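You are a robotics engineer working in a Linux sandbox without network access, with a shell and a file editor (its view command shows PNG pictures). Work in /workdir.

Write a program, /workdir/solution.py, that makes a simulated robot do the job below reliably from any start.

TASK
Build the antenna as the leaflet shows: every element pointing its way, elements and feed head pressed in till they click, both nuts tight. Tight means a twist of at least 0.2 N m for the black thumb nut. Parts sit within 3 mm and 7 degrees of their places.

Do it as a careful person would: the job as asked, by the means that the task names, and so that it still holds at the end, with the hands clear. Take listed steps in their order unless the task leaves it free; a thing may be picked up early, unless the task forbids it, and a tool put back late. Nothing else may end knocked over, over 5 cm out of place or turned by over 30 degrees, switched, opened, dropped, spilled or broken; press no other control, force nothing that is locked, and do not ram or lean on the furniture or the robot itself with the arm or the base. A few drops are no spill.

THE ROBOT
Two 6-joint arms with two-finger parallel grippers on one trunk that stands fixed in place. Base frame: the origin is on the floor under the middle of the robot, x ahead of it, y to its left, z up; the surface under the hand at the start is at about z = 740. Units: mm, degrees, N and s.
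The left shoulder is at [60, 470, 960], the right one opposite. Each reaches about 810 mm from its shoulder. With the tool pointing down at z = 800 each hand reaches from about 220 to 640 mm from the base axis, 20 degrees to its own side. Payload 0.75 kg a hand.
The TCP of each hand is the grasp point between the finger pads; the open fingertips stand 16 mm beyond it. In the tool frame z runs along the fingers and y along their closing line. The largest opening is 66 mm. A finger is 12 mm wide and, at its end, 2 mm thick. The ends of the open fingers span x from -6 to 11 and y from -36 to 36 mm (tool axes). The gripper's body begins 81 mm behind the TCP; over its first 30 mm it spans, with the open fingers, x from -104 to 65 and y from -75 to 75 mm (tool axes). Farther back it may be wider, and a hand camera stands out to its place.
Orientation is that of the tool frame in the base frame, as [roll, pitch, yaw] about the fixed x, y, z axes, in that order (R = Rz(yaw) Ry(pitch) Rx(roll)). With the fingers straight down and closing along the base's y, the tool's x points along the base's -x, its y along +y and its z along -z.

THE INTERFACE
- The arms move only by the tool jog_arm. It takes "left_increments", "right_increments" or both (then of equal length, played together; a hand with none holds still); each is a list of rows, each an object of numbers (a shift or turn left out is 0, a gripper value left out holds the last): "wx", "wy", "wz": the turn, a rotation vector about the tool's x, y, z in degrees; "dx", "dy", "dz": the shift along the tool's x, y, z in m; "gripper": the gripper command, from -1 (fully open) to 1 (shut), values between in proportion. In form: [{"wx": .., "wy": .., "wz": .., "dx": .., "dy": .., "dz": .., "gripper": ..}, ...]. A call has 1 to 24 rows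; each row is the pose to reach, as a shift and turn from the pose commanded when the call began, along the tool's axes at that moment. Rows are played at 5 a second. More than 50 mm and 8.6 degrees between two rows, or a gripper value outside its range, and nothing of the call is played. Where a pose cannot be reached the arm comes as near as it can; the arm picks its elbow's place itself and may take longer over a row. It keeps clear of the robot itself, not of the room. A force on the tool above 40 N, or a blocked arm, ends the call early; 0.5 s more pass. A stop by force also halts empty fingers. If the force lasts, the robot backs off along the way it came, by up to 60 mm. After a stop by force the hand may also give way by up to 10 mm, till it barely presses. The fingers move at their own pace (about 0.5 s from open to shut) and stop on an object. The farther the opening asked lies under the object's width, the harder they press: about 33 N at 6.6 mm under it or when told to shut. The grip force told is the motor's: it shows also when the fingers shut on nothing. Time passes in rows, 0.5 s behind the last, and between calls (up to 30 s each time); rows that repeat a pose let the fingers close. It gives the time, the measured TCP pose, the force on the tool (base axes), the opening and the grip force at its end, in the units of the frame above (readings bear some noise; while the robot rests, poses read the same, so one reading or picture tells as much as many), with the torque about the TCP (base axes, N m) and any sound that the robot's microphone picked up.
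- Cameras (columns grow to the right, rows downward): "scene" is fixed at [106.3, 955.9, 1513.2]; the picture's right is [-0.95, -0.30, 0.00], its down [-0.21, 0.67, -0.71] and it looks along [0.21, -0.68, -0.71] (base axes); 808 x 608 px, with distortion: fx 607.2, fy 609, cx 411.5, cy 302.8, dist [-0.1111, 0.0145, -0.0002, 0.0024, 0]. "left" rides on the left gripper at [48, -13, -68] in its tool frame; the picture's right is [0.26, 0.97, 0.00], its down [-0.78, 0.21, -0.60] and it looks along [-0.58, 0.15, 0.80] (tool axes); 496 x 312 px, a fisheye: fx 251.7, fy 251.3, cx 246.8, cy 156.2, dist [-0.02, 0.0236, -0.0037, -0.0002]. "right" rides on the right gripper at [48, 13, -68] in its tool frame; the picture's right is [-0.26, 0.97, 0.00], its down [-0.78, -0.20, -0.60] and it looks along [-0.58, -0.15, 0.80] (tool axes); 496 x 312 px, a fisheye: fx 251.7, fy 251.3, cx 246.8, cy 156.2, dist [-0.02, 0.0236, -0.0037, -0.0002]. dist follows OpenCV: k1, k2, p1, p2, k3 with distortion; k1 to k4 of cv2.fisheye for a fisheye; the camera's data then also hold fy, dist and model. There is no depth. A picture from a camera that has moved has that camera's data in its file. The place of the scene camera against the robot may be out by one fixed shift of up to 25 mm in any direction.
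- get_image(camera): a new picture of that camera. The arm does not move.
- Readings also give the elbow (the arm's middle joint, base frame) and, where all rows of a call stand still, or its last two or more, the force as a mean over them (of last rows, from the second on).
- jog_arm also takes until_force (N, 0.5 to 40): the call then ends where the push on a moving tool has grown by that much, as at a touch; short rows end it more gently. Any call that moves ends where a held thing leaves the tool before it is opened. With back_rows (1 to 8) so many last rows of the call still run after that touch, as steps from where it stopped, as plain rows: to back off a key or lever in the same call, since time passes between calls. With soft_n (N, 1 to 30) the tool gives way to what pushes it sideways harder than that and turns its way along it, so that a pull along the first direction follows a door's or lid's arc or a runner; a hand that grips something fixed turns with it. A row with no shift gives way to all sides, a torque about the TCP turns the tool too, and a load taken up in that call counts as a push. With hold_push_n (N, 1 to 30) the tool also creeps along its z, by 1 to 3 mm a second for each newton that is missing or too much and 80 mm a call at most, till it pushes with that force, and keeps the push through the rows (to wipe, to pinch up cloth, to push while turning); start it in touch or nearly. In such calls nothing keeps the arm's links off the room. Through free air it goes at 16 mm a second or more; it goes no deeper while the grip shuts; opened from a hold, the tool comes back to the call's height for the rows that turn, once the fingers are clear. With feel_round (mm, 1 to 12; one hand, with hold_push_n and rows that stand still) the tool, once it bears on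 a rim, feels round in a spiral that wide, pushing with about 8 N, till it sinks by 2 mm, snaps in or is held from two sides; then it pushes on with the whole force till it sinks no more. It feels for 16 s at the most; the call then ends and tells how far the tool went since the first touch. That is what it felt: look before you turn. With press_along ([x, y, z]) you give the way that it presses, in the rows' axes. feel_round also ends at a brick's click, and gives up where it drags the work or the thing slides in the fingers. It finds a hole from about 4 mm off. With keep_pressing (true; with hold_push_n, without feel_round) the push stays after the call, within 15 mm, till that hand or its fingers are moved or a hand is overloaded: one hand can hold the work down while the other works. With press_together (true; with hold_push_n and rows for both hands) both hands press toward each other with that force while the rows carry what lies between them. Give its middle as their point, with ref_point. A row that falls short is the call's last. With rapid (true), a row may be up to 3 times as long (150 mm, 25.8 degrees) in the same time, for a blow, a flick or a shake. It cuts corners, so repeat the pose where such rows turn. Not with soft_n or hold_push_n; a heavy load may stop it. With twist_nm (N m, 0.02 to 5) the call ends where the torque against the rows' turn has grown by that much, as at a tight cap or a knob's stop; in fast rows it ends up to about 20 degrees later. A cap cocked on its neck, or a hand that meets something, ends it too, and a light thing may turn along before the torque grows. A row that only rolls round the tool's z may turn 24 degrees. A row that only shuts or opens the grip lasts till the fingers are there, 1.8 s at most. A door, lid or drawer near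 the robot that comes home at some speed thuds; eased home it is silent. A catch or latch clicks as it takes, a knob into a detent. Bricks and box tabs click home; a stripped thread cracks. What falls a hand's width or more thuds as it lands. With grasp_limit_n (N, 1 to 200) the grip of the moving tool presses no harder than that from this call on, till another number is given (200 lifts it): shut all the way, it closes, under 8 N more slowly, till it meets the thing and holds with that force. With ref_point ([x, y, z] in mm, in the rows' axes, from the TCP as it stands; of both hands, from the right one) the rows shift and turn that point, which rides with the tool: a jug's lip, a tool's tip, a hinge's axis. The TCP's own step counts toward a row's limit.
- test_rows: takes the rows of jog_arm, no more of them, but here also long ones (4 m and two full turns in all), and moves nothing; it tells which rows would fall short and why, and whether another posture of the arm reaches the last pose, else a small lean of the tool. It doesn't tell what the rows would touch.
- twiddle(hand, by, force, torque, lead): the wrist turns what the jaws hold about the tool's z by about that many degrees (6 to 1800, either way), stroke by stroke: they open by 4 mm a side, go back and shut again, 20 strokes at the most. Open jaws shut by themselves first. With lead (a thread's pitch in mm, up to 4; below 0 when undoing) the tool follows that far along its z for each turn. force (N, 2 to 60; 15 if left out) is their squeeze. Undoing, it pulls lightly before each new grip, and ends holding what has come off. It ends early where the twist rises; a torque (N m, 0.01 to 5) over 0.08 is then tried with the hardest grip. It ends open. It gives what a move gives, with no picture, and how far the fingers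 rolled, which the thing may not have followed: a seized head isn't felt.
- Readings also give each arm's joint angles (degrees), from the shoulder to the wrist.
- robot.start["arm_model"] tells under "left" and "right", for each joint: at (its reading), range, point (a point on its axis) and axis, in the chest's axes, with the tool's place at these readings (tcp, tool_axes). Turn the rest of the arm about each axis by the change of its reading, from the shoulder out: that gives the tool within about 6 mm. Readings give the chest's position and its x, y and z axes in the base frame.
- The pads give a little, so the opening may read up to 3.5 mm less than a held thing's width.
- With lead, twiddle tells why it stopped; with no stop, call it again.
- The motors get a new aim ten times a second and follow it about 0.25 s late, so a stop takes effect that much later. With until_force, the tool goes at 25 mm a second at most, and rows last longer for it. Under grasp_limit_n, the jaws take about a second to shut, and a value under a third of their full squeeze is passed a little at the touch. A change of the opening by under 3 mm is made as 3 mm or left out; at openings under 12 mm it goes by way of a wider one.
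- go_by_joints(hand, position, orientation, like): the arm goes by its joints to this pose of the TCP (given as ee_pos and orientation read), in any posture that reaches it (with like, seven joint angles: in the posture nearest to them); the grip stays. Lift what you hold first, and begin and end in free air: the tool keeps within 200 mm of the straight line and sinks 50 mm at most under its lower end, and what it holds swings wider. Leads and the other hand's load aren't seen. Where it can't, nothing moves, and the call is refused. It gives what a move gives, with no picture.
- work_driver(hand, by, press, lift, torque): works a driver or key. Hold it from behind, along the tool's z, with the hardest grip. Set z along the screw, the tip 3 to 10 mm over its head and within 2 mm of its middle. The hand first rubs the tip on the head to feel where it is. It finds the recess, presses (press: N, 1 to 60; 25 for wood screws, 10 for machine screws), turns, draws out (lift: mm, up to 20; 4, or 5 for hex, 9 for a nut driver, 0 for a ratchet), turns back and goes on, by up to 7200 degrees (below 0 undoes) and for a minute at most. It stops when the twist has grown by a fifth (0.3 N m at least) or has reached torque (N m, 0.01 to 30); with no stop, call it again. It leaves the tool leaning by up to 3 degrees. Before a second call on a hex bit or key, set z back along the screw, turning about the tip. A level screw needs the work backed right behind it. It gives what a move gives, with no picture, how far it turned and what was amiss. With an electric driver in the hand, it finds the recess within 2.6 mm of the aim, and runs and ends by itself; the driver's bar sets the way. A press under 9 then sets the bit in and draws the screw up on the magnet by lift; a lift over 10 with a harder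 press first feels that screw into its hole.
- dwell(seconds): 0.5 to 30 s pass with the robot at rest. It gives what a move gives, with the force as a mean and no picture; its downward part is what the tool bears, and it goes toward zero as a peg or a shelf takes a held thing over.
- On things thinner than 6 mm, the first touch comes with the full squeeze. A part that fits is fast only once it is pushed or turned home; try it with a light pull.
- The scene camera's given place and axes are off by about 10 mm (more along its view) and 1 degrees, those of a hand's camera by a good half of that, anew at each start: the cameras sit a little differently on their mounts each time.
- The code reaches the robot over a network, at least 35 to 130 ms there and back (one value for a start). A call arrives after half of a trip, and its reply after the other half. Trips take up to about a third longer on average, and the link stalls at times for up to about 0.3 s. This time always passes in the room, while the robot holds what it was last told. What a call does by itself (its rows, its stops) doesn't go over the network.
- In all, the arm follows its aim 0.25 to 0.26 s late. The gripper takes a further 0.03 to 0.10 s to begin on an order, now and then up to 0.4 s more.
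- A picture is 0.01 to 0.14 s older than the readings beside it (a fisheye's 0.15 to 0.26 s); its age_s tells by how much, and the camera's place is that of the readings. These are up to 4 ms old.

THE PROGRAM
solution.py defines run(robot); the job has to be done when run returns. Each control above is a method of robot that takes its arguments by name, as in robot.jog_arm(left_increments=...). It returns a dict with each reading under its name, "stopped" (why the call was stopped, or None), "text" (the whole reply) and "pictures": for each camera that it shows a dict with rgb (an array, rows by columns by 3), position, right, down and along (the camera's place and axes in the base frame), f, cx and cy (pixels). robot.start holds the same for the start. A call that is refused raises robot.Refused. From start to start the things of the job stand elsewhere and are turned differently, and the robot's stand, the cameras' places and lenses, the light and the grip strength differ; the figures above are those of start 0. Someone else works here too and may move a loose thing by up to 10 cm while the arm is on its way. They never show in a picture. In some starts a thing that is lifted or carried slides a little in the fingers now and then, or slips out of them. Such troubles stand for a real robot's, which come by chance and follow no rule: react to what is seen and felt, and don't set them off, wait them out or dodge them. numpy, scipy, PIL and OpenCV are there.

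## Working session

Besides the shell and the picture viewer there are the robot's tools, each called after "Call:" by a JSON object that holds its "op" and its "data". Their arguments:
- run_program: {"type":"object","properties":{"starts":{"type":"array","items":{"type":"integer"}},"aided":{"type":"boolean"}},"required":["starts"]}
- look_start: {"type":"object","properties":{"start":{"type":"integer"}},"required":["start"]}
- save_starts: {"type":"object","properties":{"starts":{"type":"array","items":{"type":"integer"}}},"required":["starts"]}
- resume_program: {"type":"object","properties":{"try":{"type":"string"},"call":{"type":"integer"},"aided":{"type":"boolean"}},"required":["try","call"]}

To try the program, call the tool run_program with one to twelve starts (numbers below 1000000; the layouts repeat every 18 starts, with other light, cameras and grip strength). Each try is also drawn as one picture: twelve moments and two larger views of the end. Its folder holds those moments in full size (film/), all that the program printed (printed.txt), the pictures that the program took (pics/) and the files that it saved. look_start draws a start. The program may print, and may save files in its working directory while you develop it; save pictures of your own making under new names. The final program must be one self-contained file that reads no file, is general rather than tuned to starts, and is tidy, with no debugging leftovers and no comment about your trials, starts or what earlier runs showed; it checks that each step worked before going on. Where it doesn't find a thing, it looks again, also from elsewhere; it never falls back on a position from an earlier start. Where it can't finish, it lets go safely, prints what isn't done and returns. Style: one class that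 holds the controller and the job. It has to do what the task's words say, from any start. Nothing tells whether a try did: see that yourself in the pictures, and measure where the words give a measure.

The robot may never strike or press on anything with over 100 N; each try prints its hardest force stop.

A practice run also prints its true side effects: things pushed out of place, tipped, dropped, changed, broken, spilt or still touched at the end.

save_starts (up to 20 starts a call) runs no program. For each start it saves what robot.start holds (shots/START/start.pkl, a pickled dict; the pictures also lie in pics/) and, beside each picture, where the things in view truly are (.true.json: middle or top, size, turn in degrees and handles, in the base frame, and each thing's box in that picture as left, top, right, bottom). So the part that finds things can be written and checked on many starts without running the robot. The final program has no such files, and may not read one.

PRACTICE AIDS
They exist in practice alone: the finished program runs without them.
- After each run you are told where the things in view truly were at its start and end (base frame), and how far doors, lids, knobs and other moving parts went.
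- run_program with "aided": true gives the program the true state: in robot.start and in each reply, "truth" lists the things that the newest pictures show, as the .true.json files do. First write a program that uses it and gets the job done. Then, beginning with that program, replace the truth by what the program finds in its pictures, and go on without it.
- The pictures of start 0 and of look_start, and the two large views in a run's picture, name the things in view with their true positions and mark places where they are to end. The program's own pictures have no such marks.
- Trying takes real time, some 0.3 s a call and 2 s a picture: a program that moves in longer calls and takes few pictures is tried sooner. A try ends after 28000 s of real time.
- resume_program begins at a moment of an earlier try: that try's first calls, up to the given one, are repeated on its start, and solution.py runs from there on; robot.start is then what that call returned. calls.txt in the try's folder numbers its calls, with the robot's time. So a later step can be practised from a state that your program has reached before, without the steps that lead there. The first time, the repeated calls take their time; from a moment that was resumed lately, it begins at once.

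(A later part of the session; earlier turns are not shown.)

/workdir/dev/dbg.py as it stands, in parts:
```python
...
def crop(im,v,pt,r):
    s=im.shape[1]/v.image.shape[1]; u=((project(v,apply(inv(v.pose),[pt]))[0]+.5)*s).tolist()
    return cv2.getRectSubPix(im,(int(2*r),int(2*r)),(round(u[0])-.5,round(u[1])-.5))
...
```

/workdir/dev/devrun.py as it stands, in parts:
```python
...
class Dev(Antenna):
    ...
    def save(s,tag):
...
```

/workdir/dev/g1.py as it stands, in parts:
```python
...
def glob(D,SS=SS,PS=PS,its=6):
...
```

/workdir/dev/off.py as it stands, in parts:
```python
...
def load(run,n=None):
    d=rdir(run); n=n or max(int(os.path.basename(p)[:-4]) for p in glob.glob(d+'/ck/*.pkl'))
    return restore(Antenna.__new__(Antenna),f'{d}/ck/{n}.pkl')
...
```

Call:
{"op": "run_program", "data": {"starts": [133,134,135,137,139,144,140,141,142,143,149,154]}}

```text
start 133: the program ran to its end; ended at 2301 s after 1223 calls; force stops 0; side effects: none; picture: runs/046_start133/film.png
truly, at the start (base frame, mm): upper boom middle [230.0, 69.0, 758.0], turned -90.0 degrees; red antenna element middle [536.0, 475.0, 760.0], turned -90.0 degrees; red antenna element middle [520.0, -77.0, 747.0], turned -177.0 degrees; orange antenna element middle [336.0, 251.0, 747.0], turned -48.0 degrees; orange antenna element middle [573.0, 129.0, 747.0], turned 99.0 degrees; yellow antenna element middle [513.0, 425.0, 761.0], turned -90.0 degrees; yellow antenna element middle [356.0, -107.0, 747.0], turned -180.0 degrees; green antenna element middle [546.0, 287.0, 747.0], turned 93.0 degrees; green antenna element middle [478.0, -250.0, 762.0], turned -88.0 degrees; blue antenna element middle [462.0, 564.0, 747.0], turned -14.0 degrees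; blue antenna element middle [557.0, -200.0, 747.0], turned -175.0 degrees; purple antenna element middle [362.0, 553.0, 748.0], turned 53.0 degrees; purple antenna element middle [576.0, -141.0, 748.0], turned 3.0 degrees; brass spacer middle [230.0, 415.0, 750.0], turned -76.0 degrees; white spacer middle [327.0, 414.0, 758.0], turned 115.0 degrees; black thumb nut middle [370.0, 68.0, 748.0], turned -106.0 degrees
truly, at the end (base frame, mm): upper boom middle [450.0, 90.0, 840.0], turned -90.0 degrees; red antenna element middle [380.0, 225.0, 852.0], turned 90.0 degrees; red antenna element middle [521.0, 225.0, 812.0], turned -90.0 degrees; orange antenna element middle [392.0, 167.0, 812.0], turned 91.0 degrees; orange antenna element middle [508.0, 168.0, 852.0], turned -90.0 degrees; yellow antenna element middle [403.0, 117.0, 852.0], turned 90.0 degrees; yellow antenna element middle [498.0, 117.0, 812.0], turned -90.0 degrees; green antenna element middle [411.0, 71.0, 812.0], turned 90.0 degrees; green antenna element middle [489.0, 70.0, 852.0], turned -91.0 degrees; blue antenna element middle [482.0, 29.0, 812.0], turned -90.0 degrees; blue antenna element middle [419.0, 29.0, 852.0], turned 90.0 degrees; purple antenna element middle [424.0, -11.0, 812.0], turned 90.0 degrees; purple antenna element middle [476.0, -12.0, 852.0], turned -91.0 degrees; white spacer middle [450.0, -48.0, 820.0], turned 124.0 degrees; black thumb nut middle [450.0, -48.0, 858.0], turned 174.0 degrees; feed head middle [451.0, -87.0, 856.0], turned 0.0 degrees
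the left arm was stopped: stopped in row 4 (left hand): the held thing left the tool; the commanded pose is now the measured one
the red element slipped out of the left hand
the blue element did not go into its hole
The antenna is built.

start 134: the program ran to its end; ended at 3102 s after 1652 calls; force stops 4, the hardest at 40 N; side effects: none; picture: runs/046_start134/film.png
truly, at the start (base frame, mm): upper boom middle [300.0, 120.0, 758.0], turned -90.0 degrees; red antenna element middle [431.0, 576.0, 747.0], turned -6.0 degrees; red antenna element middle [586.0, -125.0, 760.0], turned -90.0 degrees; orange antenna element middle [382.0, 127.0, 747.0], turned -88.0 degrees; orange antenna element middle [381.0, -311.0, 747.0], turned -95.0 degrees; yellow antenna element middle [385.0, 245.0, 747.0], turned -124.0 degrees; yellow antenna element middle [521.0, -310.0, 747.0], turned -46.0 degrees; green antenna element middle [570.0, 626.0, 747.0], turned 48.0 degrees; green antenna element middle [609.0, 144.0, 747.0], turned 46.0 degrees; blue antenna element middle [407.0, 436.0, 747.0], turned 57.0 degrees; purple antenna element middle [608.0, 250.0, 748.0], turned 133.0 degrees; purple antenna element middle [657.0, -263.0, 748.0], turned 52.0 degrees; brass spacer middle [344.0, 342.0, 750.0], turned -19.0 degrees; white spacer middle [446.0, 75.0, 750.0], turned 130.0 degrees; black thumb nut middle [638.0, -72.0, 748.0], turned -29.0 degrees; black thumb nut middle [394.0, -56.0, 748.0], turned 46.0 degrees
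truly, at the end (base frame, mm): upper boom middle [500.0, 140.0, 840.0], turned -90.0 degrees; red antenna element middle [571.0, 275.0, 812.0], turned -90.0 degrees; red antenna element middle [430.0, 276.0, 852.0], turned 90.0 degrees; orange antenna element middle [442.0, 218.0, 812.0], turned 90.0 degrees; orange antenna element middle [558.0, 218.0, 852.0], turned -90.0 degrees; yellow antenna element middle [452.0, 167.0, 852.0], turned 90.0 degrees; green antenna element middle [539.0, 121.0, 852.0], turned -90.0 degrees; green antenna element middle [461.0, 121.0, 812.0], turned 90.0 degrees; blue antenna element middle [468.0, 80.0, 852.0], turned 90.0 degrees; blue antenna element middle [532.0, 79.0, 812.0], turned -90.0 degrees; purple antenna element middle [474.0, 39.0, 812.0], turned 90.0 degrees; purple antenna element middle [525.0, 39.0, 852.0], turned -90.0 degrees; white spacer middle [500.0, 2.0, 820.0], turned -78.0 degrees; black thumb nut middle [500.0, 2.0, 858.0], turned 14.0 degrees; feed head middle [500.0, -37.0, 856.0], turned -180.0 degrees; spacer board middle [305.0, 450.0, 750.0], turned -90.0 degrees
the right arm was stopped: stopped in row 8 (right hand): the held thing left the tool; the commanded pose is now the measured one
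the orange element slipped out of the right hand
the right arm was stopped: stopped in row 8 (right hand): the held thing left the tool; the commanded pose is now the measured one
the blue element slipped out of the right hand
the left arm was stopped: stopped in row 2 (left hand): the force on the tool passed its limit at 40 N (the readings are from after the stop); the commanded pose is now the measured one
the left arm was stopped: stopped in row 2 (left hand): the force on the tool passed its limit at 40 N (the readings are from after the stop); the commanded pose is now the measured one
the left arm was stopped: stopped in row 2 (left hand): the force on the tool passed its limit at 40 N (the readings are from after the stop); the commanded pose is now the measured one
the right hand missed the red element
The antenna is built.

start 135: the program ran to its end; ended at 2550 s after 1320 calls; force stops 0; side effects: none; picture: runs/046_start135/film.png
truly, at the start (base frame, mm): upper boom middle [264.0, 294.0, 758.0], turned -92.0 degrees; red antenna element middle [586.0, 722.0, 747.0], turned 48.0 degrees; red antenna element middle [559.0, 15.0, 760.0], turned -91.0 degrees; orange antenna element middle [421.0, 796.0, 747.0], turned -166.0 degrees; orange antenna element middle [390.0, 18.0, 761.0], turned 89.0 degrees; yellow antenna element middle [364.0, 474.0, 747.0], turned -153.0 degrees; yellow antenna element middle [565.0, -103.0, 747.0], turned 86.0 degrees; green antenna element middle [541.0, 478.0, 747.0], turned 141.0 degrees; green antenna element middle [542.0, 103.0, 747.0], turned 141.0 degrees; blue antenna element middle [559.0, 269.0, 747.0], turned -154.0 degrees; blue antenna element middle [401.0, 258.0, 751.0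], turned -142.0 degrees; purple antenna element middle [324.0, 718.0, 748.0], turned 96.0 degrees; purple antenna element middle [384.0, -118.0, 748.0], turned -78.0 degrees; brass spacer middle [314.0, 572.0, 750.0], turned 146.0 degrees; white spacer middle [361.0, 332.0, 750.0], turned 177.0 degrees; black thumb nut middle [258.0, -48.0, 756.0], turned -177.0 degrees
truly, at the end (base frame, mm): upper boom middle [450.0, 290.0, 840.0], turned -90.0 degrees; red antenna element middle [521.0, 425.0, 812.0], turned -90.0 degrees; red antenna element middle [380.0, 425.0, 852.0], turned 90.0 degrees; orange antenna element middle [392.0, 368.0, 811.0], turned 90.0 degrees; orange antenna element middle [508.0, 368.0, 852.0], turned -90.0 degrees; yellow antenna element middle [498.0, 317.0, 812.0], turned -90.0 degrees; yellow antenna element middle [403.0, 318.0, 852.0], turned 88.0 degrees; green antenna element middle [489.0, 271.0, 852.0], turned -90.0 degrees; green antenna element middle [411.0, 271.0, 812.0], turned 90.0 degrees; blue antenna element middle [419.0, 229.0, 852.0], turned 90.0 degrees; blue antenna element middle [482.0, 229.0, 812.0], turned -90.0 degrees; purple antenna element middle [424.0, 189.0, 812.0], turned 90.0 degrees; purple antenna element middle [476.0, 190.0, 852.0], turned -89.0 degrees; brass spacer middle [450.0, 463.0, 820.0], turned 96.0 degrees; white spacer middle [450.0, 152.0, 820.0], turned -106.0 degrees; black thumb nut middle [450.0, 152.0, 858.0], turned 71.0 degrees
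The antenna is built.

start 137: the program ran to its end; ended at 2623 s after 1336 calls; force stops 0; side effects: none; picture: runs/046_start137/film.png
truly, at the start (base frame, mm): upper boom middle [244.0, 66.0, 758.0], turned -86.0 degrees; red antenna element middle [535.0, 490.0, 760.0], turned -92.0 degrees; red antenna element middle [390.0, 116.0, 747.0], turned 75.0 degrees; orange antenna element middle [571.0, 152.0, 747.0], turned -133.0 degrees; orange antenna element middle [354.0, -259.0, 747.0], turned -83.0 degrees; yellow antenna element middle [332.0, 203.0, 747.0], turned 52.0 degrees; yellow antenna element middle [516.0, -14.0, 751.0], turned -51.0 degrees; green antenna element middle [424.0, 590.0, 747.0], turned 9.0 degrees; green antenna element middle [645.0, -140.0, 747.0], turned 160.0 degrees; blue antenna element middle [579.0, 324.0, 747.0], turned 115.0 degrees; blue antenna element middle [230.0, -208.0, 752.0], turned 31.0 degrees; purple antenna element middle [482.0, 311.0, 748.0], turned 175.0 degrees; purple antenna element middle [547.0, -237.0, 748.0], turned -24.0 degrees; brass spacer middle [403.0, 295.0, 750.0], turned 31.0 degrees; white spacer middle [512.0, 583.0, 750.0], turned 3.0 degrees; black thumb nut middle [551.0, -331.0, 748.0], turned 16.0 degrees
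truly, at the end (base frame, mm): upper boom middle [450.0, 90.0, 840.0], turned -90.0 degrees; red antenna element middle [380.0, 225.0, 852.0], turned 90.0 degrees; red antenna element middle [521.0, 225.0, 812.0], turned -90.0 degrees; orange antenna element middle [508.0, 167.0, 852.0], turned -90.0 degrees; yellow antenna element middle [403.0, 117.0, 852.0], turned 90.0 degrees; yellow antenna element middle [497.0, 117.0, 812.0], turned -90.0 degrees; green antenna element middle [411.0, 71.0, 812.0], turned 90.0 degrees; green antenna element middle [489.0, 70.0, 852.0], turned -90.0 degrees; blue antenna element middle [419.0, 28.0, 852.0], turned 90.0 degrees; blue antenna element middle [482.0, 29.0, 812.0], turned -90.0 degrees; purple antenna element middle [425.0, -11.0, 812.0], turned 91.0 degrees; purple antenna element middle [476.0, -11.0, 852.0], turned -90.0 degrees; white spacer middle [450.0, -48.0, 820.0], turned -2.0 degrees; black thumb nut middle [450.0, -48.0, 858.0], turned -113.0 degrees; black thumb nut middle [450.0, 264.0, 858.0], turned -5.0 degrees; feed head middle [450.0, -88.0, 856.0], turned -180.0 degrees
the right hand missed the white feed head
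the white spacer did not go on
The antenna is built.

start 139: the program ran to its end; ended at 2965 s after 1503 calls; force stops 0; side effects: none; picture: runs/046_start139/film.png
truly, at the start (base frame, mm): upper boom middle [319.0, 347.0, 758.0], turned -91.0 degrees; red antenna element middle [544.0, 471.0, 747.0], turned -68.0 degrees; red antenna element middle [623.0, 73.0, 760.0], turned -102.0 degrees; orange antenna element middle [596.0, 644.0, 747.0], turned 82.0 degrees; orange antenna element middle [624.0, -89.0, 747.0], turned 175.0 degrees; yellow antenna element middle [414.0, 420.0, 747.0], turned -109.0 degrees; yellow antenna element middle [579.0, -20.0, 761.0], turned -102.0 degrees; green antenna element middle [283.0, 778.0, 747.0], turned 105.0 degrees; green antenna element middle [600.0, 211.0, 747.0], turned 160.0 degrees; blue antenna element middle [402.0, 543.0, 747.0], turned 33.0 degrees; blue antenna element middle [575.0, 319.0, 747.0], turned 86.0 degrees; purple antenna element middle [378.0, 776.0, 748.0], turned -37.0 degrees; purple antenna element middle [567.0, 157.0, 748.0], turned 178.0 degrees; brass spacer middle [400.0, 630.0, 750.0], turned 104.0 degrees; white spacer middle [244.0, 356.0, 750.0], turned -178.0 degrees; black thumb nut middle [339.0, 96.0, 749.0], turned -150.0 degrees
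truly, at the end (base frame, mm): upper boom middle [500.0, 340.0, 840.0], turned -90.0 degrees; red antenna element middle [570.0, 475.0, 812.0], turned -90.0 degrees; orange antenna element middle [442.0, 418.0, 812.0], turned 90.0 degrees; orange antenna element middle [624.0, -89.0, 747.0], turned 175.0 degrees; yellow antenna element middle [547.0, 367.0, 812.0], turned -90.0 degrees; yellow antenna element middle [579.0, -20.0, 761.0], turned -102.0 degrees; green antenna element middle [283.0, 778.0, 747.0], turned 105.0 degrees; green antenna element middle [461.0, 321.0, 812.0], turned 90.0 degrees; blue antenna element middle [402.0, 543.0, 747.0], turned 33.0 degrees; purple antenna element middle [378.0, 776.0, 748.0], turned -37.0 degrees; purple antenna element middle [474.0, 239.0, 812.0], turned 90.0 degrees; brass spacer middle [500.0, 514.0, 820.0], turned 172.0 degrees; black thumb nut middle [500.0, 514.0, 863.0], turned -169.0 degrees; black thumb nut middle [375.0, 66.0, 748.0], turned 67.0 degrees; feed head middle [380.0, 267.0, 751.0], turned 21.0 degrees; spacer board middle [305.0, 650.0, 750.0], turned -90.0 degrees
the left arm was stopped: stopped in row 6 (left hand): the held thing left the tool; the commanded pose is now the measured one
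the green element slipped out of the left hand
the left arm was stopped: stopped in row 6 (left hand): the held thing left the tool; the commanded pose is now the measured one
the black nut slipped out of the left hand
the black nut has shifted in the left hand
the black nut did not go on
the left arm was stopped: stopped in row 5 (left hand): the held thing left the tool; the commanded pose is now the measured one
the black nut slipped out of the left hand
the black nut is not to be found
there is no black nut at hand
the black nut is not to be found
there is no black nut at hand
the black nut is not to be found
the black nut did not go on
the black nut did not go on
the black nut did not show in the left hand
the black nut is not to be found
the black nut did not go on
the black nut did not go on
the black nut did not go on
Not done: black nut, black nut, red element, orange element, yellow element, green element, blue element, purple element, white feed head

start 144: the program ran to its end; ended at 2592 s after 1367 calls; force stops 0; side effects: none; picture: runs/046_start144/film.png
truly, at the start (base frame, mm): upper boom middle [268.0, 174.0, 758.0], turned -90.0 degrees; red antenna element middle [568.0, 428.0, 747.0], turned 74.0 degrees; red antenna element middle [595.0, -278.0, 747.0], turned -4.0 degrees; orange antenna element middle [579.0, 236.0, 747.0], turned 180.0 degrees; orange antenna element middle [404.0, -77.0, 761.0], turned 89.0 degrees; yellow antenna element middle [206.0, 367.0, 747.0], turned -98.0 degrees; yellow antenna element middle [494.0, 118.0, 752.0], turned -75.0 degrees; green antenna element middle [369.0, 593.0, 747.0], turned -87.0 degrees; green antenna element middle [431.0, -7.0, 747.0], turned -158.0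 degrees; blue antenna element middle [543.0, 315.0, 747.0], turned 141.0 degrees; blue antenna element middle [315.0, -173.0, 747.0], turned -91.0 degrees; purple antenna element middle [248.0, 598.0, 748.0], turned -170.0 degrees; purple antenna element middle [589.0, 21.0, 748.0], turned -87.0 degrees; brass spacer middle [258.0, 646.0, 750.0], turned -179.0 degrees; white spacer middle [352.0, 327.0, 750.0], turned 5.0 degrees; black thumb nut middle [260.0, -161.0, 756.0], turned 130.0 degrees
truly, at the end (base frame, mm): upper boom middle [450.0, 190.0, 840.0], turned -90.0 degrees; red antenna element middle [521.0, 325.0, 812.0], turned -90.0 degrees; red antenna element middle [380.0, 323.0, 852.0], turned 92.0 degrees; orange antenna element middle [392.0, 268.0, 812.0], turned 90.0 degrees; orange antenna element middle [508.0, 268.0, 852.0], turned -90.0 degrees; yellow antenna element middle [403.0, 217.0, 852.0], turned 90.0 degrees; yellow antenna element middle [498.0, 217.0, 812.0], turned -90.0 degrees; green antenna element middle [489.0, 171.0, 852.0], turned -90.0 degrees; green antenna element middle [411.0, 171.0, 812.0], turned 90.0 degrees; blue antenna element middle [482.0, 129.0, 812.0], turned -90.0 degrees; blue antenna element middle [419.0, 129.0, 852.0], turned 90.0 degrees; purple antenna element middle [476.0, 89.0, 852.0], turned -90.0 degrees; purple antenna element middle [424.0, 89.0, 812.0], turned 90.0 degrees; brass spacer middle [451.0, 364.0, 820.0], turned 177.0 degrees; white spacer middle [450.0, 52.0, 820.0], turned 176.0 degrees; black thumb nut middle [450.0, 364.0, 858.0], turned 106.0 degrees
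The antenna is built.

start 140: the program ran to its end; ended at 2673 s after 1303 calls; force stops 0; side effects: none; picture: runs/046_start140/film.png
truly, at the start (base frame, mm): upper boom middle [228.0, 311.0, 758.0], turned -90.0 degrees; red antenna element middle [552.0, 791.0, 747.0], turned 124.0 degrees; red antenna element middle [536.0, 25.0, 760.0], turned -90.0 degrees; orange antenna element middle [584.0, 561.0, 747.0], turned -58.0 degrees; orange antenna element middle [338.0, -182.0, 747.0], turned -168.0 degrees; yellow antenna element middle [436.0, 774.0, 747.0], turned 64.0 degrees; yellow antenna element middle [682.0, -77.0, 747.0], turned 39.0 degrees; green antenna element middle [576.0, 452.0, 747.0], turned 173.0 degrees; green antenna element middle [571.0, 119.0, 747.0], turned 68.0 degrees; blue antenna element middle [403.0, 384.0, 747.0], turned 83.0 degrees; blue antenna element middle [327.0, 232.0, 747.0], turned 73.0 degrees; purple antenna element middle [555.0, 363.0, 748.0], turned -156.0 degrees; purple antenna element middle [360.0, 67.0, 748.0], turned -96.0 degrees; brass spacer middle [349.0, 303.0, 750.0], turned -48.0 degrees; white spacer middle [296.0, 409.0, 750.0], turned -94.0 degrees; black thumb nut middle [588.0, -116.0, 748.0], turned -86.0 degrees
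truly, at the end (base frame, mm): upper boom middle [450.0, 290.0, 840.0], turned -90.0 degrees; red antenna element middle [520.0, 425.0, 812.0], turned -90.0 degrees; red antenna element middle [380.0, 425.0, 852.0], turned 90.0 degrees; orange antenna element middle [508.0, 369.0, 852.0], turned -90.0 degrees; orange antenna element middle [392.0, 368.0, 812.0], turned 90.0 degrees; yellow antenna element middle [403.0, 317.0, 852.0], turned 90.0 degrees; yellow antenna element middle [498.0, 317.0, 812.0], turned -90.0 degrees; green antenna element middle [489.0, 271.0, 852.0], turned -90.0 degrees; green antenna element middle [411.0, 271.0, 812.0], turned 90.0 degrees; blue antenna element middle [482.0, 229.0, 812.0], turned -90.0 degrees; blue antenna element middle [419.0, 229.0, 852.0], turned 91.0 degrees; purple antenna element middle [424.0, 189.0, 812.0], turned 90.0 degrees; purple antenna element middle [476.0, 189.0, 852.0], turned -89.0 degrees; brass spacer middle [450.0, 464.0, 820.0], turned 54.0 degrees; white spacer middle [450.0, 152.0, 820.0], turned -90.0 degrees; black thumb nut middle [450.0, 152.0, 858.0], turned -71.0 degrees
the right arm was stopped: stopped in row 7 (right hand): the held thing left the tool; the commanded pose is now the measured one
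the blue element slipped out of the right hand
the purple element did not go into its hole
The antenna is built.

start 141: the program ran to its end; ended at 2370 s after 1219 calls; force stops 0; side effects: none; picture: runs/046_start141/film.png
truly, at the start (base frame, mm): upper boom middle [233.0, 114.0, 758.0], turned 96.0 degrees; red antenna element middle [598.0, 562.0, 747.0], turned 35.0 degrees; red antenna element middle [573.0, -298.0, 747.0], turned -61.0 degrees; orange antenna element middle [318.0, 476.0, 747.0], turned -86.0 degrees; orange antenna element middle [548.0, 88.0, 747.0], turned -146.0 degrees; yellow antenna element middle [375.0, 278.0, 747.0], turned -124.0 degrees; yellow antenna element middle [304.0, -388.0, 747.0], turned -7.0 degrees; green antenna element middle [582.0, 325.0, 747.0], turned -118.0 degrees; green antenna element middle [333.0, -225.0, 747.0], turned -70.0 degrees; blue antenna element middle [420.0, 581.0, 747.0], turned 50.0 degrees; blue antenna element middle [552.0, -56.0, 747.0], turned -49.0 degrees; purple antenna element middle [297.0, 255.0, 748.0], turned 92.0 degrees; purple antenna element middle [665.0, -213.0, 748.0], turned -171.0 degrees; brass spacer middle [527.0, 177.0, 750.0], turned -102.0 degrees; white spacer middle [335.0, 107.0, 750.0], turned -12.0 degrees; black thumb nut middle [328.0, 158.0, 748.0], turned 78.0 degrees
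truly, at the end (base frame, mm): upper boom middle [450.0, 90.0, 840.0], turned -90.0 degrees; red antenna element middle [521.0, 225.0, 812.0], turned -90.0 degrees; red antenna element middle [380.0, 224.0, 852.0], turned 91.0 degrees; orange antenna element middle [508.0, 168.0, 852.0], turned -90.0 degrees; orange antenna element middle [392.0, 167.0, 812.0], turned 91.0 degrees; yellow antenna element middle [498.0, 117.0, 812.0], turned -90.0 degrees; yellow antenna element middle [403.0, 117.0, 852.0], turned 90.0 degrees; green antenna element middle [489.0, 71.0, 852.0], turned -90.0 degrees; green antenna element middle [411.0, 71.0, 812.0], turned 90.0 degrees; blue antenna element middle [481.0, 29.0, 812.0], turned -90.0 degrees; blue antenna element middle [419.0, 29.0, 852.0], turned 90.0 degrees; purple antenna element middle [425.0, -11.0, 812.0], turned 90.0 degrees; purple antenna element middle [476.0, -11.0, 852.0], turned -90.0 degrees; brass spacer middle [450.0, 264.0, 820.0], turned -31.0 degrees; white spacer middle [450.0, -48.0, 820.0], turned -81.0 degrees; black thumb nut middle [450.0, -48.0, 858.0], turned -39.0 degrees
The antenna is built.

start 142: the program ran to its end; ended at 2755 s after 1352 calls; force stops 0; side effects: none; picture: runs/046_start142/film.png
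truly, at the start (base frame, mm): upper boom middle [257.0, 276.0, 750.0], turned -86.0 degrees; red antenna element middle [722.0, 641.0, 747.0], turned 17.0 degrees; red antenna element middle [366.0, 279.0, 749.0], turned 150.0 degrees; orange antenna element middle [439.0, 470.0, 747.0], turned -122.0 degrees; orange antenna element middle [626.0, 284.0, 747.0], turned -83.0 degrees; yellow antenna element middle [630.0, 481.0, 747.0], turned 92.0 degrees; yellow antenna element middle [607.0, 9.0, 747.0], turned 49.0 degrees; green antenna element middle [408.0, 774.0, 747.0], turned 75.0 degrees; green antenna element middle [411.0, -70.0, 747.0], turned 84.0 degrees; blue antenna element middle [591.0, 769.0, 747.0], turned -133.0 degrees; blue antenna element middle [440.0, 55.0, 747.0], turned 30.0 degrees; purple antenna element middle [331.0, 718.0, 748.0], turned 113.0 degrees; purple antenna element middle [345.0, -168.0, 748.0], turned 10.0 degrees; brass spacer middle [556.0, 473.0, 750.0], turned -48.0 degrees; white spacer middle [324.0, 403.0, 758.0], turned -12.0 degrees; black thumb nut middle [624.0, 170.0, 748.0], turned -135.0 degrees
truly, at the end (base frame, mm): upper boom middle [500.0, 290.0, 840.0], turned -90.0 degrees; red antenna element middle [429.0, 424.0, 852.0], turned 91.0 degrees; red antenna element middle [571.0, 425.0, 812.0], turned -90.0 degrees; orange antenna element middle [442.0, 368.0, 812.0], turned 90.0 degrees; orange antenna element middle [558.0, 369.0, 852.0], turned -90.0 degrees; yellow antenna element middle [547.0, 317.0, 812.0], turned -90.0 degrees; yellow antenna element middle [452.0, 317.0, 852.0], turned 90.0 degrees; green antenna element middle [461.0, 271.0, 812.0], turned 90.0 degrees; green antenna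 element middle [539.0, 271.0, 852.0], turned -90.0 degrees; blue antenna element middle [468.0, 229.0, 852.0], turned 90.0 degrees; blue antenna element middle [532.0, 229.0, 812.0], turned -90.0 degrees; purple antenna element middle [474.0, 189.0, 812.0], turned 90.0 degrees; purple antenna element middle [525.0, 189.0, 852.0], turned -90.0 degrees; brass spacer middle [500.0, 464.0, 820.0], turned 157.0 degrees; white spacer middle [500.0, 152.0, 820.0], turned -14.0 degrees; black thumb nut middle [500.0, 152.0, 858.0], turned -49.0 degrees
the left arm was stopped: stopped in row 5 (left hand): the held thing left the tool; the commanded pose is now the measured one
the yellow element slipped out of the left hand
the left arm was stopped: stopped in row 7 (left hand): the held thing left the tool; the commanded pose is now the measured one
the blue element slipped out of the left hand
The antenna is built.

start 143: the program ran to its end; ended at 2476 s after 1249 calls; force stops 0; side effects: none; picture: runs/046_start143/film.png
truly, at the start (base frame, mm): upper boom middle [269.0, 302.0, 756.0], turned 98.0 degrees; red antenna element middle [413.0, 821.0, 747.0], turned 165.0 degrees; red antenna element middle [601.0, 278.0, 747.0], turned 70.0 degrees; orange antenna element middle [720.0, 711.0, 747.0], turned -6.0 degrees; orange antenna element middle [626.0, 135.0, 747.0], turned -137.0 degrees; yellow antenna element middle [404.0, 538.0, 747.0], turned 162.0 degrees; yellow antenna element middle [515.0, -140.0, 747.0], turned -129.0 degrees; green antenna element middle [436.0, 725.0, 762.0], turned 90.0 degrees; green antenna element middle [381.0, 94.0, 747.0], turned -167.0 degrees; blue antenna element middle [576.0, 597.0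, 747.0], turned -115.0 degrees; blue antenna element middle [468.0, 155.0, 747.0], turned 76.0 degrees; purple antenna element middle [410.0, 387.0, 748.0], turned 3.0 degrees; purple antenna element middle [403.0, -97.0, 748.0], turned -39.0 degrees; brass spacer middle [634.0, 524.0, 750.0], turned -153.0 degrees; white spacer middle [301.0, 555.0, 750.0], turned 142.0 degrees; black thumb nut middle [454.0, 311.0, 749.0], turned 78.0 degrees
truly, at the end (base frame, mm): upper boom middle [500.0, 340.0, 840.0], turned -90.0 degrees; red antenna element middle [430.0, 475.0, 852.0], turned 90.0 degrees; red antenna element middle [571.0, 475.0, 812.0], turned -90.0 degrees; orange antenna element middle [558.0, 419.0, 852.0], turned -89.0 degrees; orange antenna element middle [442.0, 418.0, 812.0], turned 90.0 degrees; yellow antenna element middle [548.0, 367.0, 812.0], turned -90.0 degrees; yellow antenna element middle [453.0, 367.0, 852.0], turned 90.0 degrees; green antenna element middle [461.0, 321.0, 812.0], turned 90.0 degrees; green antenna element middle [539.0, 321.0, 852.0], turned -90.0 degrees; blue antenna element middle [468.0, 279.0, 852.0], turned 90.0 degrees; blue antenna element middle [532.0, 279.0, 812.0], turned -90.0 degrees; purple antenna element middle [474.0, 239.0, 812.0], turned 90.0 degrees; purple antenna element middle [525.0, 239.0, 852.0], turned -90.0 degrees; brass spacer middle [500.0, 514.0, 820.0], turned 12.0 degrees; white spacer middle [500.0, 202.0, 820.0], turned 142.0 degrees; black thumb nut middle [500.0, 514.0, 858.0], turned 102.0 degrees
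The antenna is built.

start 149: the program ran to its end; ended at 2730 s after 1376 calls; force stops 0; side effects: none; picture: runs/046_start149/film.png
truly, at the start (base frame, mm): upper boom middle [230.0, 169.0, 758.0], turned -84.0 degrees; red antenna element middle [601.0, 573.0, 747.0], turned 120.0 degrees; red antenna element middle [570.0, -71.0, 747.0], turned 21.0 degrees; orange antenna element middle [570.0, 448.0, 747.0], turned -4.0 degrees; orange antenna element middle [367.0, -75.0, 761.0], turned 90.0 degrees; yellow antenna element middle [559.0, 366.0, 747.0], turned -160.0 degrees; yellow antenna element middle [452.0, -1.0, 747.0], turned 160.0 degrees; green antenna element middle [325.0, 499.0, 747.0], turned -84.0 degrees; green antenna element middle [497.0, -275.0, 747.0], turned -71.0 degrees; blue antenna element middle [366.0, 184.0, 747.0], turned 17.0 degrees; blue antenna element middle [393.0, -296.0, 747.0], turned -122.0 degrees; purple antenna element middle [320.0, 373.0, 748.0], turned -4.0 degrees; purple antenna element middle [644.0, -202.0, 748.0], turned -13.0 degrees; brass spacer middle [377.0, 536.0, 750.0], turned 89.0 degrees; white spacer middle [291.0, 247.0, 750.0], turned -79.0 degrees; black thumb nut middle [202.0, -134.0, 748.0], turned -94.0 degrees
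truly, at the end (base frame, mm): upper boom middle [450.0, 190.0, 840.0], turned -90.0 degrees; red antenna element middle [521.0, 325.0, 812.0], turned -90.0 degrees; red antenna element middle [380.0, 325.0, 852.0], turned 90.0 degrees; orange antenna element middle [508.0, 268.0, 852.0], turned -90.0 degrees; orange antenna element middle [392.0, 268.0, 812.0], turned 90.0 degrees; yellow antenna element middle [403.0, 217.0, 852.0], turned 90.0 degrees; yellow antenna element middle [497.0, 217.0, 812.0], turned -90.0 degrees; green antenna element middle [411.0, 171.0, 812.0], turned 90.0 degrees; green antenna element middle [489.0, 171.0, 852.0], turned -90.0 degrees; blue antenna element middle [482.0, 129.0, 812.0], turned -90.0 degrees; blue antenna element middle [419.0, 129.0, 852.0], turned 90.0 degrees; purple antenna element middle [424.0, 89.0, 812.0], turned 90.0 degrees; purple antenna element middle [476.0, 89.0, 852.0], turned -90.0 degrees; brass spacer middle [450.0, 364.0, 820.0], turned 26.0 degrees; white spacer middle [450.0, 52.0, 820.0], turned 10.0 degrees; black thumb nut middle [450.0, 364.0, 858.0], turned -26.0 degrees
the purple element did not go into its hole
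the left arm was stopped: stopped in row 6 (left hand): the held thing left the tool; the commanded pose is now the measured one
the upper boom slipped out of the left hand
The antenna is built.

start 154: the program ran to its end; ended at 2593 s after 1260 calls; force stops 0; side effects: none; picture: runs/046_start154/film.png
truly, at the start (base frame, mm): upper boom middle [271.0, 294.0, 756.0], turned 99.0 degrees; red antenna element middle [475.0, 816.0, 747.0], turned -171.0 degrees; red antenna element middle [570.0, 157.0, 747.0], turned 90.0 degrees; orange antenna element middle [695.0, 755.0, 747.0], turned 79.0 degrees; orange antenna element middle [613.0, 322.0, 747.0], turned 173.0 degrees; yellow antenna element middle [488.0, 559.0, 747.0], turned 7.0 degrees; yellow antenna element middle [610.0, 4.0, 747.0], turned 4.0 degrees; green antenna element middle [408.0, 432.0, 747.0], turned -54.0 degrees; green antenna element middle [402.0, -124.0, 747.0], turned -142.0 degrees; blue antenna element middle [610.0, 587.0, 747.0], turned -157.0 degrees; blue antenna element middle [291.0, -98.0, 747.0], turned -169.0 degrees; purple antenna element middle [617.0, 464.0, 748.0], turned -36.0 degrees; purple antenna element middle [406.0, 118.0, 748.0], turned 4.0 degrees; brass spacer middle [375.0, 693.0, 750.0], turned -179.0 degrees; white spacer middle [344.0, 332.0, 750.0], turned 74.0 degrees; black thumb nut middle [446.0, 317.0, 748.0], turned 15.0 degrees
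truly, at the end (base frame, mm): upper boom middle [500.0, 340.0, 840.0], turned -90.0 degrees; red antenna element middle [430.0, 474.0, 852.0], turned 90.0 degrees; red antenna element middle [571.0, 475.0, 812.0], turned -90.0 degrees; orange antenna element middle [558.0, 418.0, 852.0], turned -90.0 degrees; orange antenna element middle [442.0, 418.0, 812.0], turned 90.0 degrees; yellow antenna element middle [453.0, 366.0, 852.0], turned 90.0 degrees; yellow antenna element middle [547.0, 367.0, 812.0], turned -90.0 degrees; green antenna element middle [461.0, 321.0, 812.0], turned 90.0 degrees; green antenna element middle [539.0, 321.0, 852.0], turned -90.0 degrees; blue antenna element middle [469.0, 278.0, 852.0], turned 91.0 degrees; purple antenna element middle [475.0, 239.0, 812.0], turned 90.0 degrees; purple antenna element middle [526.0, 239.0, 852.0], turned -90.0 degrees; brass spacer middle [500.0, 514.0, 820.0], turned 175.0 degrees; black thumb nut middle [500.0, 202.0, 858.0], turned 175.0 degrees; black thumb nut middle [500.0, 514.0, 858.0], turned 0.0 degrees; feed head middle [500.0, 163.0, 857.0], turned 0.0 degrees
The antenna is built.
```

```bash
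cd /workdir; cmp solution.py dev/main.py && echo same; ls runs | tail -13; python3 - <<'EOF'
import glob,json
r='runs/046_start139'
fs=sorted(glob.glob(r+'/pics/*.png'),key=lambda f:int(f.split('/')[-1].split('_')[0]))
print(len(fs)); print(json.load(open(fs[-1][:-3]+'json')).keys())
import numpy as np
out=[]
for f in fs:
    j=json.load(open(f[:-3]+'json')); n=int(f.split('/')[-1].split('_')[0])
    if n>700:
        p=np.array(j['position']); a=np.array(j['along']); d=np.array([500,514,863])-p
        out.append('%s:%d/%d'%(f.split('/')[-1][:-4].replace('_left','L').replace('_right','R'),np.linalg.norm(d),np.degrees(np.arccos(a@d/np.linalg.norm(d)))))
print(' '.join(out))
EOF
```

```text
same
045_start138
046_start133
046_start134
046_start135
046_start137
046_start139
046_start140
046_start141
046_start142
046_start143
046_start144
046_start149
046_start154
296
dict_keys(['position', 'right', 'down', 'along', 'f', 'cx', 'cy', 'fy', 'dist', 'model', 'age_s'])
707L:166/85 710L:436/91 713L:410/114 723L:549/48 726L:667/25 732R:454/90 738L:375/104 741L:419/96 749L:119/14 753R:659/23 756R:650/39 761L:116/14 767L:114/13 778R:659/24 781R:647/40 793R:466/93 799L:443/89 804L:535/43 807L:508/54 813R:463/93 819L:441/89 823L:537/43 829R:466/92 836L:422/106 839L:420/121 847L:122/14 850L:114/13 860L:228/3 863L:241/6 866L:221/4 871L:209/11 875L:315/64 878L:415/49 881L:337/33 884L:210/47 887L:184/29 890L:318/17 893L:366/29 896L:270/47 899L:393/59 902L:471/43 905L:601/52 908L:466/75 913R:629/84 916R:686/72 920L:247/89 924L:303/82 927L:240/56 930L:187/56 933L:214/30 936L:268/28 939L:360/24 942L:327/26 945L:467/33 948L:494/29 951L:659/30 954L:464/61 958R:740/50 961R:782/42 964R:669/70 967R:807/40 972L:508/105 979R:703/66 984L:314/64 987L:413/50 990L:338/33 993L:211/47 996L:183/29 999L:319/17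 1002L:365/29 1005L:269/47 1008L:395/59 1011L:472/42 1014L:602/51 1017L:465/75 1022R:630/84 1025R:685/72 1029L:247/89 1032L:304/82 1035L:241/56 1039L:188/57 1042L:214/30 1045L:268/29 1048L:361/24 1051L:326/26 1054L:466/33 1057L:494/28 1060L:659/30 1063L:464/61 1067R:744/50 1070R:779/42 1074L:421/38 1077L:481/33 1080L:371/28 1083L:297/28 1086L:197/22 1089L:298/32 1092L:290/52 1095L:200/56 1098L:300/82 1101L:365/72 1104L:480/86 1108L:426/96 1111L:493/118 1114L:539/106 1117L:652/65 1122R:807/41 1125R:669/70 1128R:808/40 1133L:509/105 1139R:701/66 1144L:269/78 1147L:362/64 1150L:298/42 1153L:189/54 1156L:198/30 1159L:306/19 1162L:374/23 1166L:306/38 1169L:437/46 1172L:496/32 1175L:614/47 1178L:513/61 1183R:685/66 1186R:736/56 1190L:274/84 1193L:283/91 1196L:212/66 1199L:195/53 1202L:218/18 1205L:232/36 1208L:332/32 1211L:328/21 1214L:400/38 1217L:468/35 1220L:546/49 1223L:534/48 1228R:763/44 1231R:784/42 1236L:380/47 1239L:464/36 1242L:368/26 1245L:260/36 1248L:185/25 1251L:315/24 1254L:330/42 1257L:220/55 1260L:336/74 1263L:414/60 1266L:533/71 1269L:472/85 1275R:565/105 1278R:612/94 1281R:669/69 1284R:810/40 1289L:641/69 1294L:615/81 1304L:115/7 1309L:109/6 1326R:656/24 1329R:648/40 1333L:112/6 1338L:105/5 1349R:655/24 1352R:645/40 1363L:548/25 1369R:447/86 1374L:400/76 1377L:436/69 1388L:118/14 1392L:110/13 1420R:657/24 1423R:648/40 1434L:561/51 1437L:643/41 1441L:413/103 1444L:429/113 1448L:562/51 1451L:644/41 1455L:598/57 1458L:546/83 1470L:123/9 1474L:109/8 1483R:659/24 1486R:647/40 1491L:113/9 1494L:106/9 1507R:658/24 1510R:648/40 1522L:426/97 1525L:434/109 1536L:120/14 1540L:109/12 1558R:658/24 1561R:647/40
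```

```bash
cd /workdir; grep -n "^def find_part" -A32 solution.py; grep -n "^def meeting_points" -A36 solution.py; grep -n "^def thumb_nut" -A8 solution.py; grep -n "^THREAD\|^NUT_\|THREAD =\|STUD_TOP =\|HOVER" solution.py | head -5
```

```text
786:def find_part(views, thing, point, screens):
787-    """The best fit of a small part around a point."""
788-    views = nearest_views(views, point, screens, 4)
789-    if views and thing.kind == 'element':
790-        guesses = rod_poses(views, thing, point, screens)
791-    else:
792-        two_ways = thing.kind != 'spacer'
793-        upright = turn('z', np.arange(0, 90 if thing.kind == 'feed head' else 1, 18.))
794-        lying = turn('z', np.arange(0, 360 if two_ways else 180, 20.)) @ turn('x', 90)
795-        ends = np.concatenate([upright, turn('z', np.arange(0, 360, 60.)) @ turn('x', 28)])
796-        guesses = move(*point) @ np.concatenate([ends, lying] + [ends @ turn('x', 180)] * two_ways)
797-        guesses = move(z=np.clip(-headroom(thing.shape, guesses), 0, 7)) @ guesses
798-    return best_fit(views, thing.shape, guesses, [5, 5, 5, 8, 8, 8], screens)
799-
800-
801-# ---------------------------------------------------------------- planning: room, grasps and routes from hand to hand
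802-
803-SHUT = 0.
804-STANDOFF, HOVER = 40., 4.5
805-HOPELESS = 70.                              # the cost from which a way is not worth trying
806-BRUSH = -2.5                                # the room with which a hand may brush past a thing, for want of a better way
807-GAPE = 9.                                   # by how much the fingers open beyond what they are to take
808-
809-
810-@functools.lru_cache(maxsize=None)
811-def hand_shape(side, width):
812-    """Fingers, rail, the housings on either side of it, and wrist; all but the fingers with a little room to spare."""
813-    body = [box((-20, 18), (-78, 78), (-120, -88)), box((15, 64), (-14 - 13 * side, 14 - 13 * side), (-113, -86)),
814-            np.vstack([box((-115, -20), (-25, 25), (-160, -106)), box((-44, -20), (-25, 25), (-99,))]),
815-            box((-45, 35), (-36, 36), (-260, -120))]
816-    fingers = [finger_solid(k, width, FINGER) for k in (1, -1)]
817-    return make_shape([(corners, 'black') for corners in fingers + body], spacing=6.)
818-
687:def meeting_points(views, paint, screens, wanted, highest):
688-    """Where lines of sight to patches of a paint meet; with a single view, where they reach the bench."""
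689-    found = [(view.pose[:3, 3], course, span, index) for index, view in enumerate(views)
690-             for course, span in zip(*blobs(view, paint, screens))]
691-    if not found:
692-        return []
693-    eyes, courses, spans, owners = map(np.array, zip(*found))
694-    heights = TABLE + np.r_[9, 6:highest:3]
695-    points = np.stack([at_height(eyes, courses, height) for height in heights], 1)
696-    size = spans[:, None] * norm(points - eyes[:, None], axis=-1)
697-    ray, level = np.nonzero((size > 13) & (size < 42) & wanted(points))
698-    points, used = points[ray, level], np.unique(ray)
699-    if not len(used):
700-        return []
701-    agree = np.exp(-(norm(np.cross(points[:, None] - eyes[used], courses[used]), axis=-1) / 5) ** 2)
702-    result = []
703-    while len(result) < 12:
704-        support = sum(agree[:, owners[used] == owner].max(1) for owner in set(owners[used]))
705-        best = (support * np.where(level == 0, 1, .85)).argmax()
706-        if support[best] < min(1.4, .9 * len(views)):
707-            break
708-        result.append(points[best])
709-        taken = agree[best] > .1
710-        agree[:, taken] = 0
711-        agree[np.isin(ray, used[taken])] = 0
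712-    return result
713-
714-
715-def nearest_views(views, point, screens, count):
716-    seeing = [view for view in views if in_sight(view, apply(inv(view.pose), [point]), screens)[0]]
717-    return sorted(seeing, key=lambda view: norm(view.pose[:3, 3] - point))[:count]
718-
719-
720-def paint_share(views, points, paint, screens):
721-    """For each point, the share of the views seeing it that show the paint there."""
722-    hits, seen = .1, .25
723-    for view in views:
260:def thumb_nut():
261-    top = NUT_HEIGHT / 2
262-    return make_shape([(barrel(NUT_WIDTH / 2, (top - 11, top), 24), 'black'), (barrel(8, (-top, top - 11)), 'black')],
263-                      outline(ring(3.4, top + .05, 8), 'black'))
264-
265-
266-def slab(width, length, height, along=0.):
267-    return box((-width / 2, width / 2), (along - length / 2, along + length / 2), (-height, 0))
268-
188:FAR_STUD, FEED_SOCKET, STUD_TOP = 312., 349., 57.
189:NUT_WIDTH, NUT_HEIGHT, TIGHT = 25.6, 17., .2
190:THREAD = 6.                                  # how high a nut stands before it is screwed down
804:STANDOFF, HOVER = 40., 4.5
2035:        site = self.aim(arm, step, twist, peg + HOVER)
```

```bash
cd /workdir; python3 - <<'EOF'
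from PIL import Image, ImageDraw
import glob,json,numpy as np,cv2
r='runs/046_start139/pics/'
names=['847_left','850_left','860_left','863_left','866_left','871_left','887_left','1086_left','1304_left','1309_left','1388_left','1540_left']
M=Image.new('RGB',(320*4,320*3))
for i,n in enumerate(names):
    j=json.load(open(r+n+'.json')); R=np.array([j['right'],j['down'],j['along']]); p=R@(np.array([500,514,863.])-j['position'])
    th=np.arctan2(np.hypot(*p[:2]),p[2]); u=j['cx']+j['f']*th*p[0]/np.hypot(*p[:2]); v=j['cy']+j['f']*th*p[1]/np.hypot(*p[:2])
    s=int(np.clip(14000/np.linalg.norm(p),50,100))
    im=Image.open(r+n+'.png').convert('RGB').crop((int(u-s),int(v-s),int(u+s),int(v+s))).resize((320,320),Image.BICUBIC); ImageDraw.Draw(im).text((4,4),n,fill=(255,255,0))
    M.paste(im,(320*(i%4),320*(i//4)))
M.save('v/nut139.png')
EOF
```

```text
(no output)
```

View /workdir/v/nut139.png

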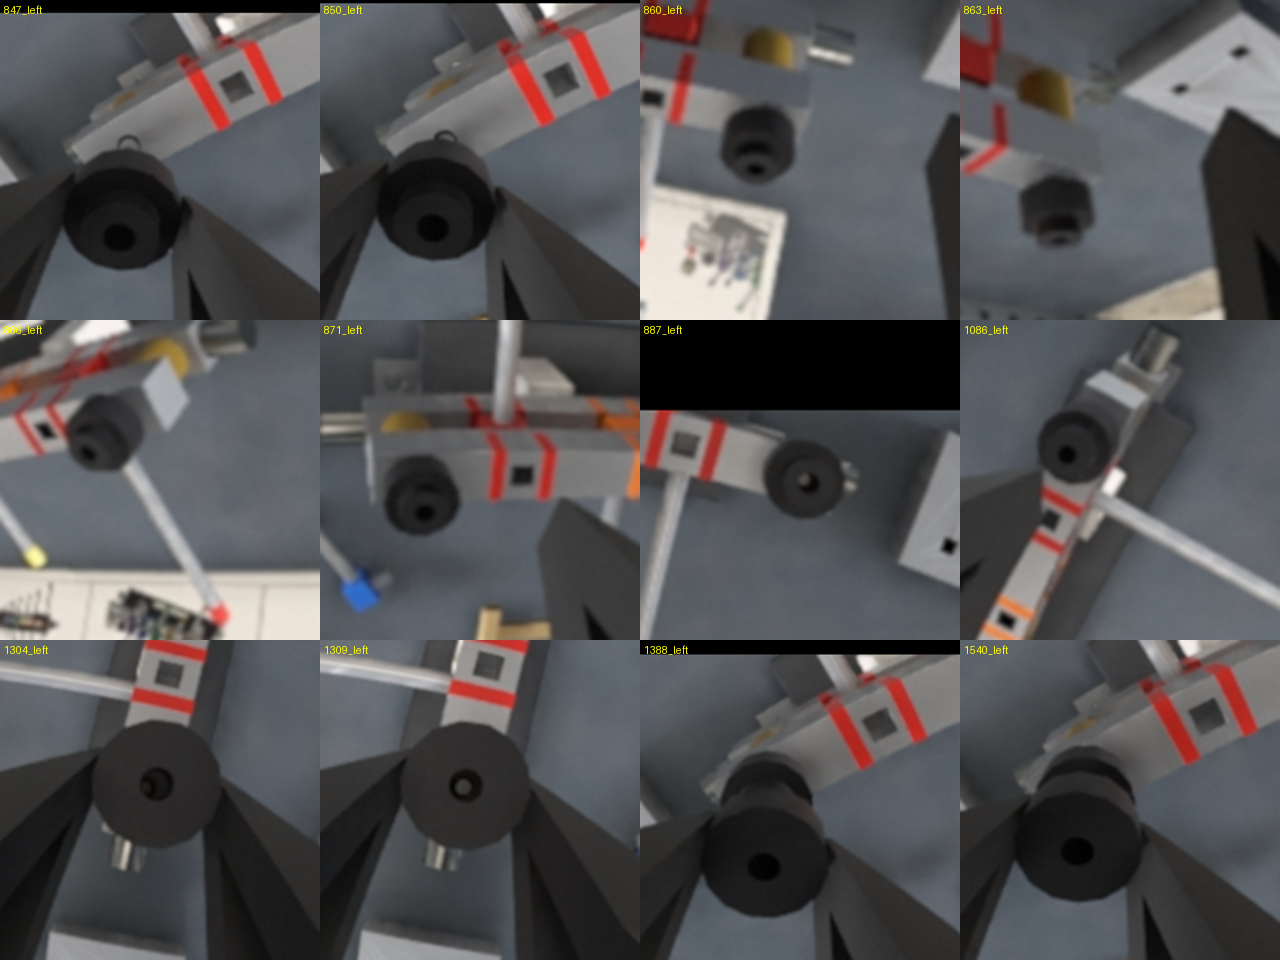

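```bash
cd /workdir; grep -n "^def attitudes" -A20 solution.py; grep -n "^def unrolled" -A8 solution.py; grep -n "^def best_fit" -A12 solution.py; grep -n "^def clearly_best" -A6 solution.py; grep -n "^def merit" -A4 solution.py; grep -n "^def make_view" -A8 solution.py; sed -n 1,60p dev/off.py
```

```text
919:def attitudes(kind, shape):
920-    """The turns of a part that leave it the same, that leave it looking nearly the same, and in which it lies at rest."""
921-    quarters, spins, plain = np.arange(0, 360, 90), turn('z', np.arange(0, 360, 15)), np.eye(4)[None]
922-    if kind == 'element':
923-        rolls = turn('x', quarters)
924-        return plain, rolls, turn('y', np.degrees(4.3 / shape.corners[:, 0].max())) @ rolls[1:]
925-    if kind == 'upper boom':
926-        rolls = move(z=-10) @ turn('y', quarters) @ move(z=10)
927-        return plain, rolls, rolls
928-    if kind == 'feed head':
929-        faces = np.concatenate([turn('x', quarters), turn('y', quarters[1::2])])
930-        return turn('z', quarters), faces, faces[1:]
931-    ends = turn('x', quarters[::2])
932-    if kind == 'nut':
933-        return spins, ends, ends
934-    return np.concatenate([spins, spins @ ends[1]]), plain, np.concatenate([ends, turn('x', 90) @ spins[::2]])
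935-
936-
937-def cheapest(costs, extra, patience=400):
938-    """The least sum of a cost and of extra(its index), which is worked out only where it matters; and that index."""
939-    best = np.inf, None
761:def unrolled(thing, pose):
762-    """Of the poses that look much like a given one, that which is nearest to how a part was thought to be; in a stack."""
763-    poses = pose @ inv(thing.alike)
764-    return poses[gap(poses, thing.pose)[1].argmin(), None]
765-
766-
767-def merit(result):
768-    """Counts the edges that a fit explains against those that it leaves unexplained."""
769-    return (result.good - .45).sum()
777:def best_fit(views, shape, guesses, spread, screens, reach=4):
778-    """The best fit from any of the guesses that keeps above the bench."""
779-    screens = screens_before(views, apply(guesses, shape.cloud).reshape(-1, 3), screens)
780-    tries = [fit(views, shape, guess, spread, screens, (reach, reach / 2)) for guess in guesses if headroom(shape, guess) > -9]
781-    tries = [fit(views, shape, result.pose, spread, screens, (3, 2, 1.5)) for result in sorted(tries, key=merit)[-4:]]
782-    return max((result for result in tries if result.count > 8 and headroom(shape, result.pose) > -6), key=merit,
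783-               default=Record(pose=guesses[0], score=0., count=0, good=np.zeros(0)))
784-
785-
786-def find_part(views, thing, point, screens):
787-    """The best fit of a small part around a point."""
788-    views = nearest_views(views, point, screens, 4)
789-    if views and thing.kind == 'element':
772:def clearly_best(expected, other):
773-    better = merit(other) > merit(expected) + 2 + .05 * expected.count and other.count > expected.count / 3
774-    return other if better else expected
775-
776-
777-def best_fit(views, shape, guesses, spread, screens, reach=4):
778-    """The best fit from any of the guesses that keeps above the bench."""
767:def merit(result):
768-    """Counts the edges that a fit explains against those that it leaves unexplained."""
769-    return (result.good - .45).sum()
770-
771-
564:def make_view(picture):
565-    """gain makes the bench top's colour (1, 1, 1); mask holds the depth from which each pixel is hidden."""
566-    image = picture['rgb'].astype(np.float32)
567-    return Record(image=image, dist=np.array(picture['dist']), focal=np.array([picture['f'], picture['fy']]),
568-                  centre=np.array([picture['cx'], picture['cy']]), gain=1 / np.median(image[:70].reshape(-1, 3), 0),
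569-                  mask=np.full(image.shape[:2], 1e9, np.float32))
570-
571-
572-def find_mount(view, width):
from devrun import *
import glob
def rdir(run): return glob.glob(f'/workdir/runs/{run}*')[0]
def load(run,n=None):
    d=rdir(run); n=n or max(int(os.path.basename(p)[:-4]) for p in glob.glob(d+'/ck/*.pkl'))
    return restore(Antenna.__new__(Antenna),f'{d}/ck/{n}.pkl')
def mk(c,d,repose=False):
    v=Record(**d); v.image=v.image.astype('f4'); v.mask=np.full(v.image.shape[:2],1e9,'f4'); P=v.pose; c.pose_view(v)
    if not repose: v.pose=P
    return v
def view(c,run,n,repose=False): return mk(c,pickle.load(open(f'{rdir(run)}/views/{n}.pkl','rb')),repose)
def sviews(c,run): return [mk(c,d) for d in pickle.load(open(rdir(run)+'/survey.pkl','rb'))]
def at(c,v):
    for n,P in v.things:
        if n<len(c.things): c.things[n].pose=P
def over(c,v,s=2,things=None):
    im=canvas(v,s)
    for t in things or c.things:
        if t.pose is not None and t.number: draw(im,v,t.shape,t.pose,c.screens(t),pitch=3)
    return im
```

```bash
cd /workdir; python3 - <<'EOF'
from PIL import Image, ImageDraw
import glob
r='runs/046_start139/pics/'
fs=sorted(glob.glob(r+'*.png'),key=lambda f:int(f.split('/')[-1].split('_')[0]))
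fs=[f for f in fs if 690<int(f.split('/')[-1].split('_')[0])<845]
print([f.split('/')[-1][:-4] for f in fs])
fs=fs[-24:]
M=Image.new('RGB',(260*6,220*4))
for i,f in enumerate(fs):
    im=Image.open(f).convert('RGB').crop((118,10,378,230)); ImageDraw.Draw(im).text((4,4),f.split('/')[-1][:-4],fill=(255,255,0))
    M.paste(im,(260*(i%6),220*(i//6)))
M.save('v/nut139b.png')
EOF
```

```text
['695_left', '707_left', '710_left', '713_left', '723_left', '726_left', '732_right', '738_left', '741_left', '749_left', '753_right', '756_right', '761_left', '767_left', '778_right', '781_right', '793_right', '799_left', '804_left', '807_left', '813_right', '819_left', '823_left', '829_right', '836_left', '839_left']
```

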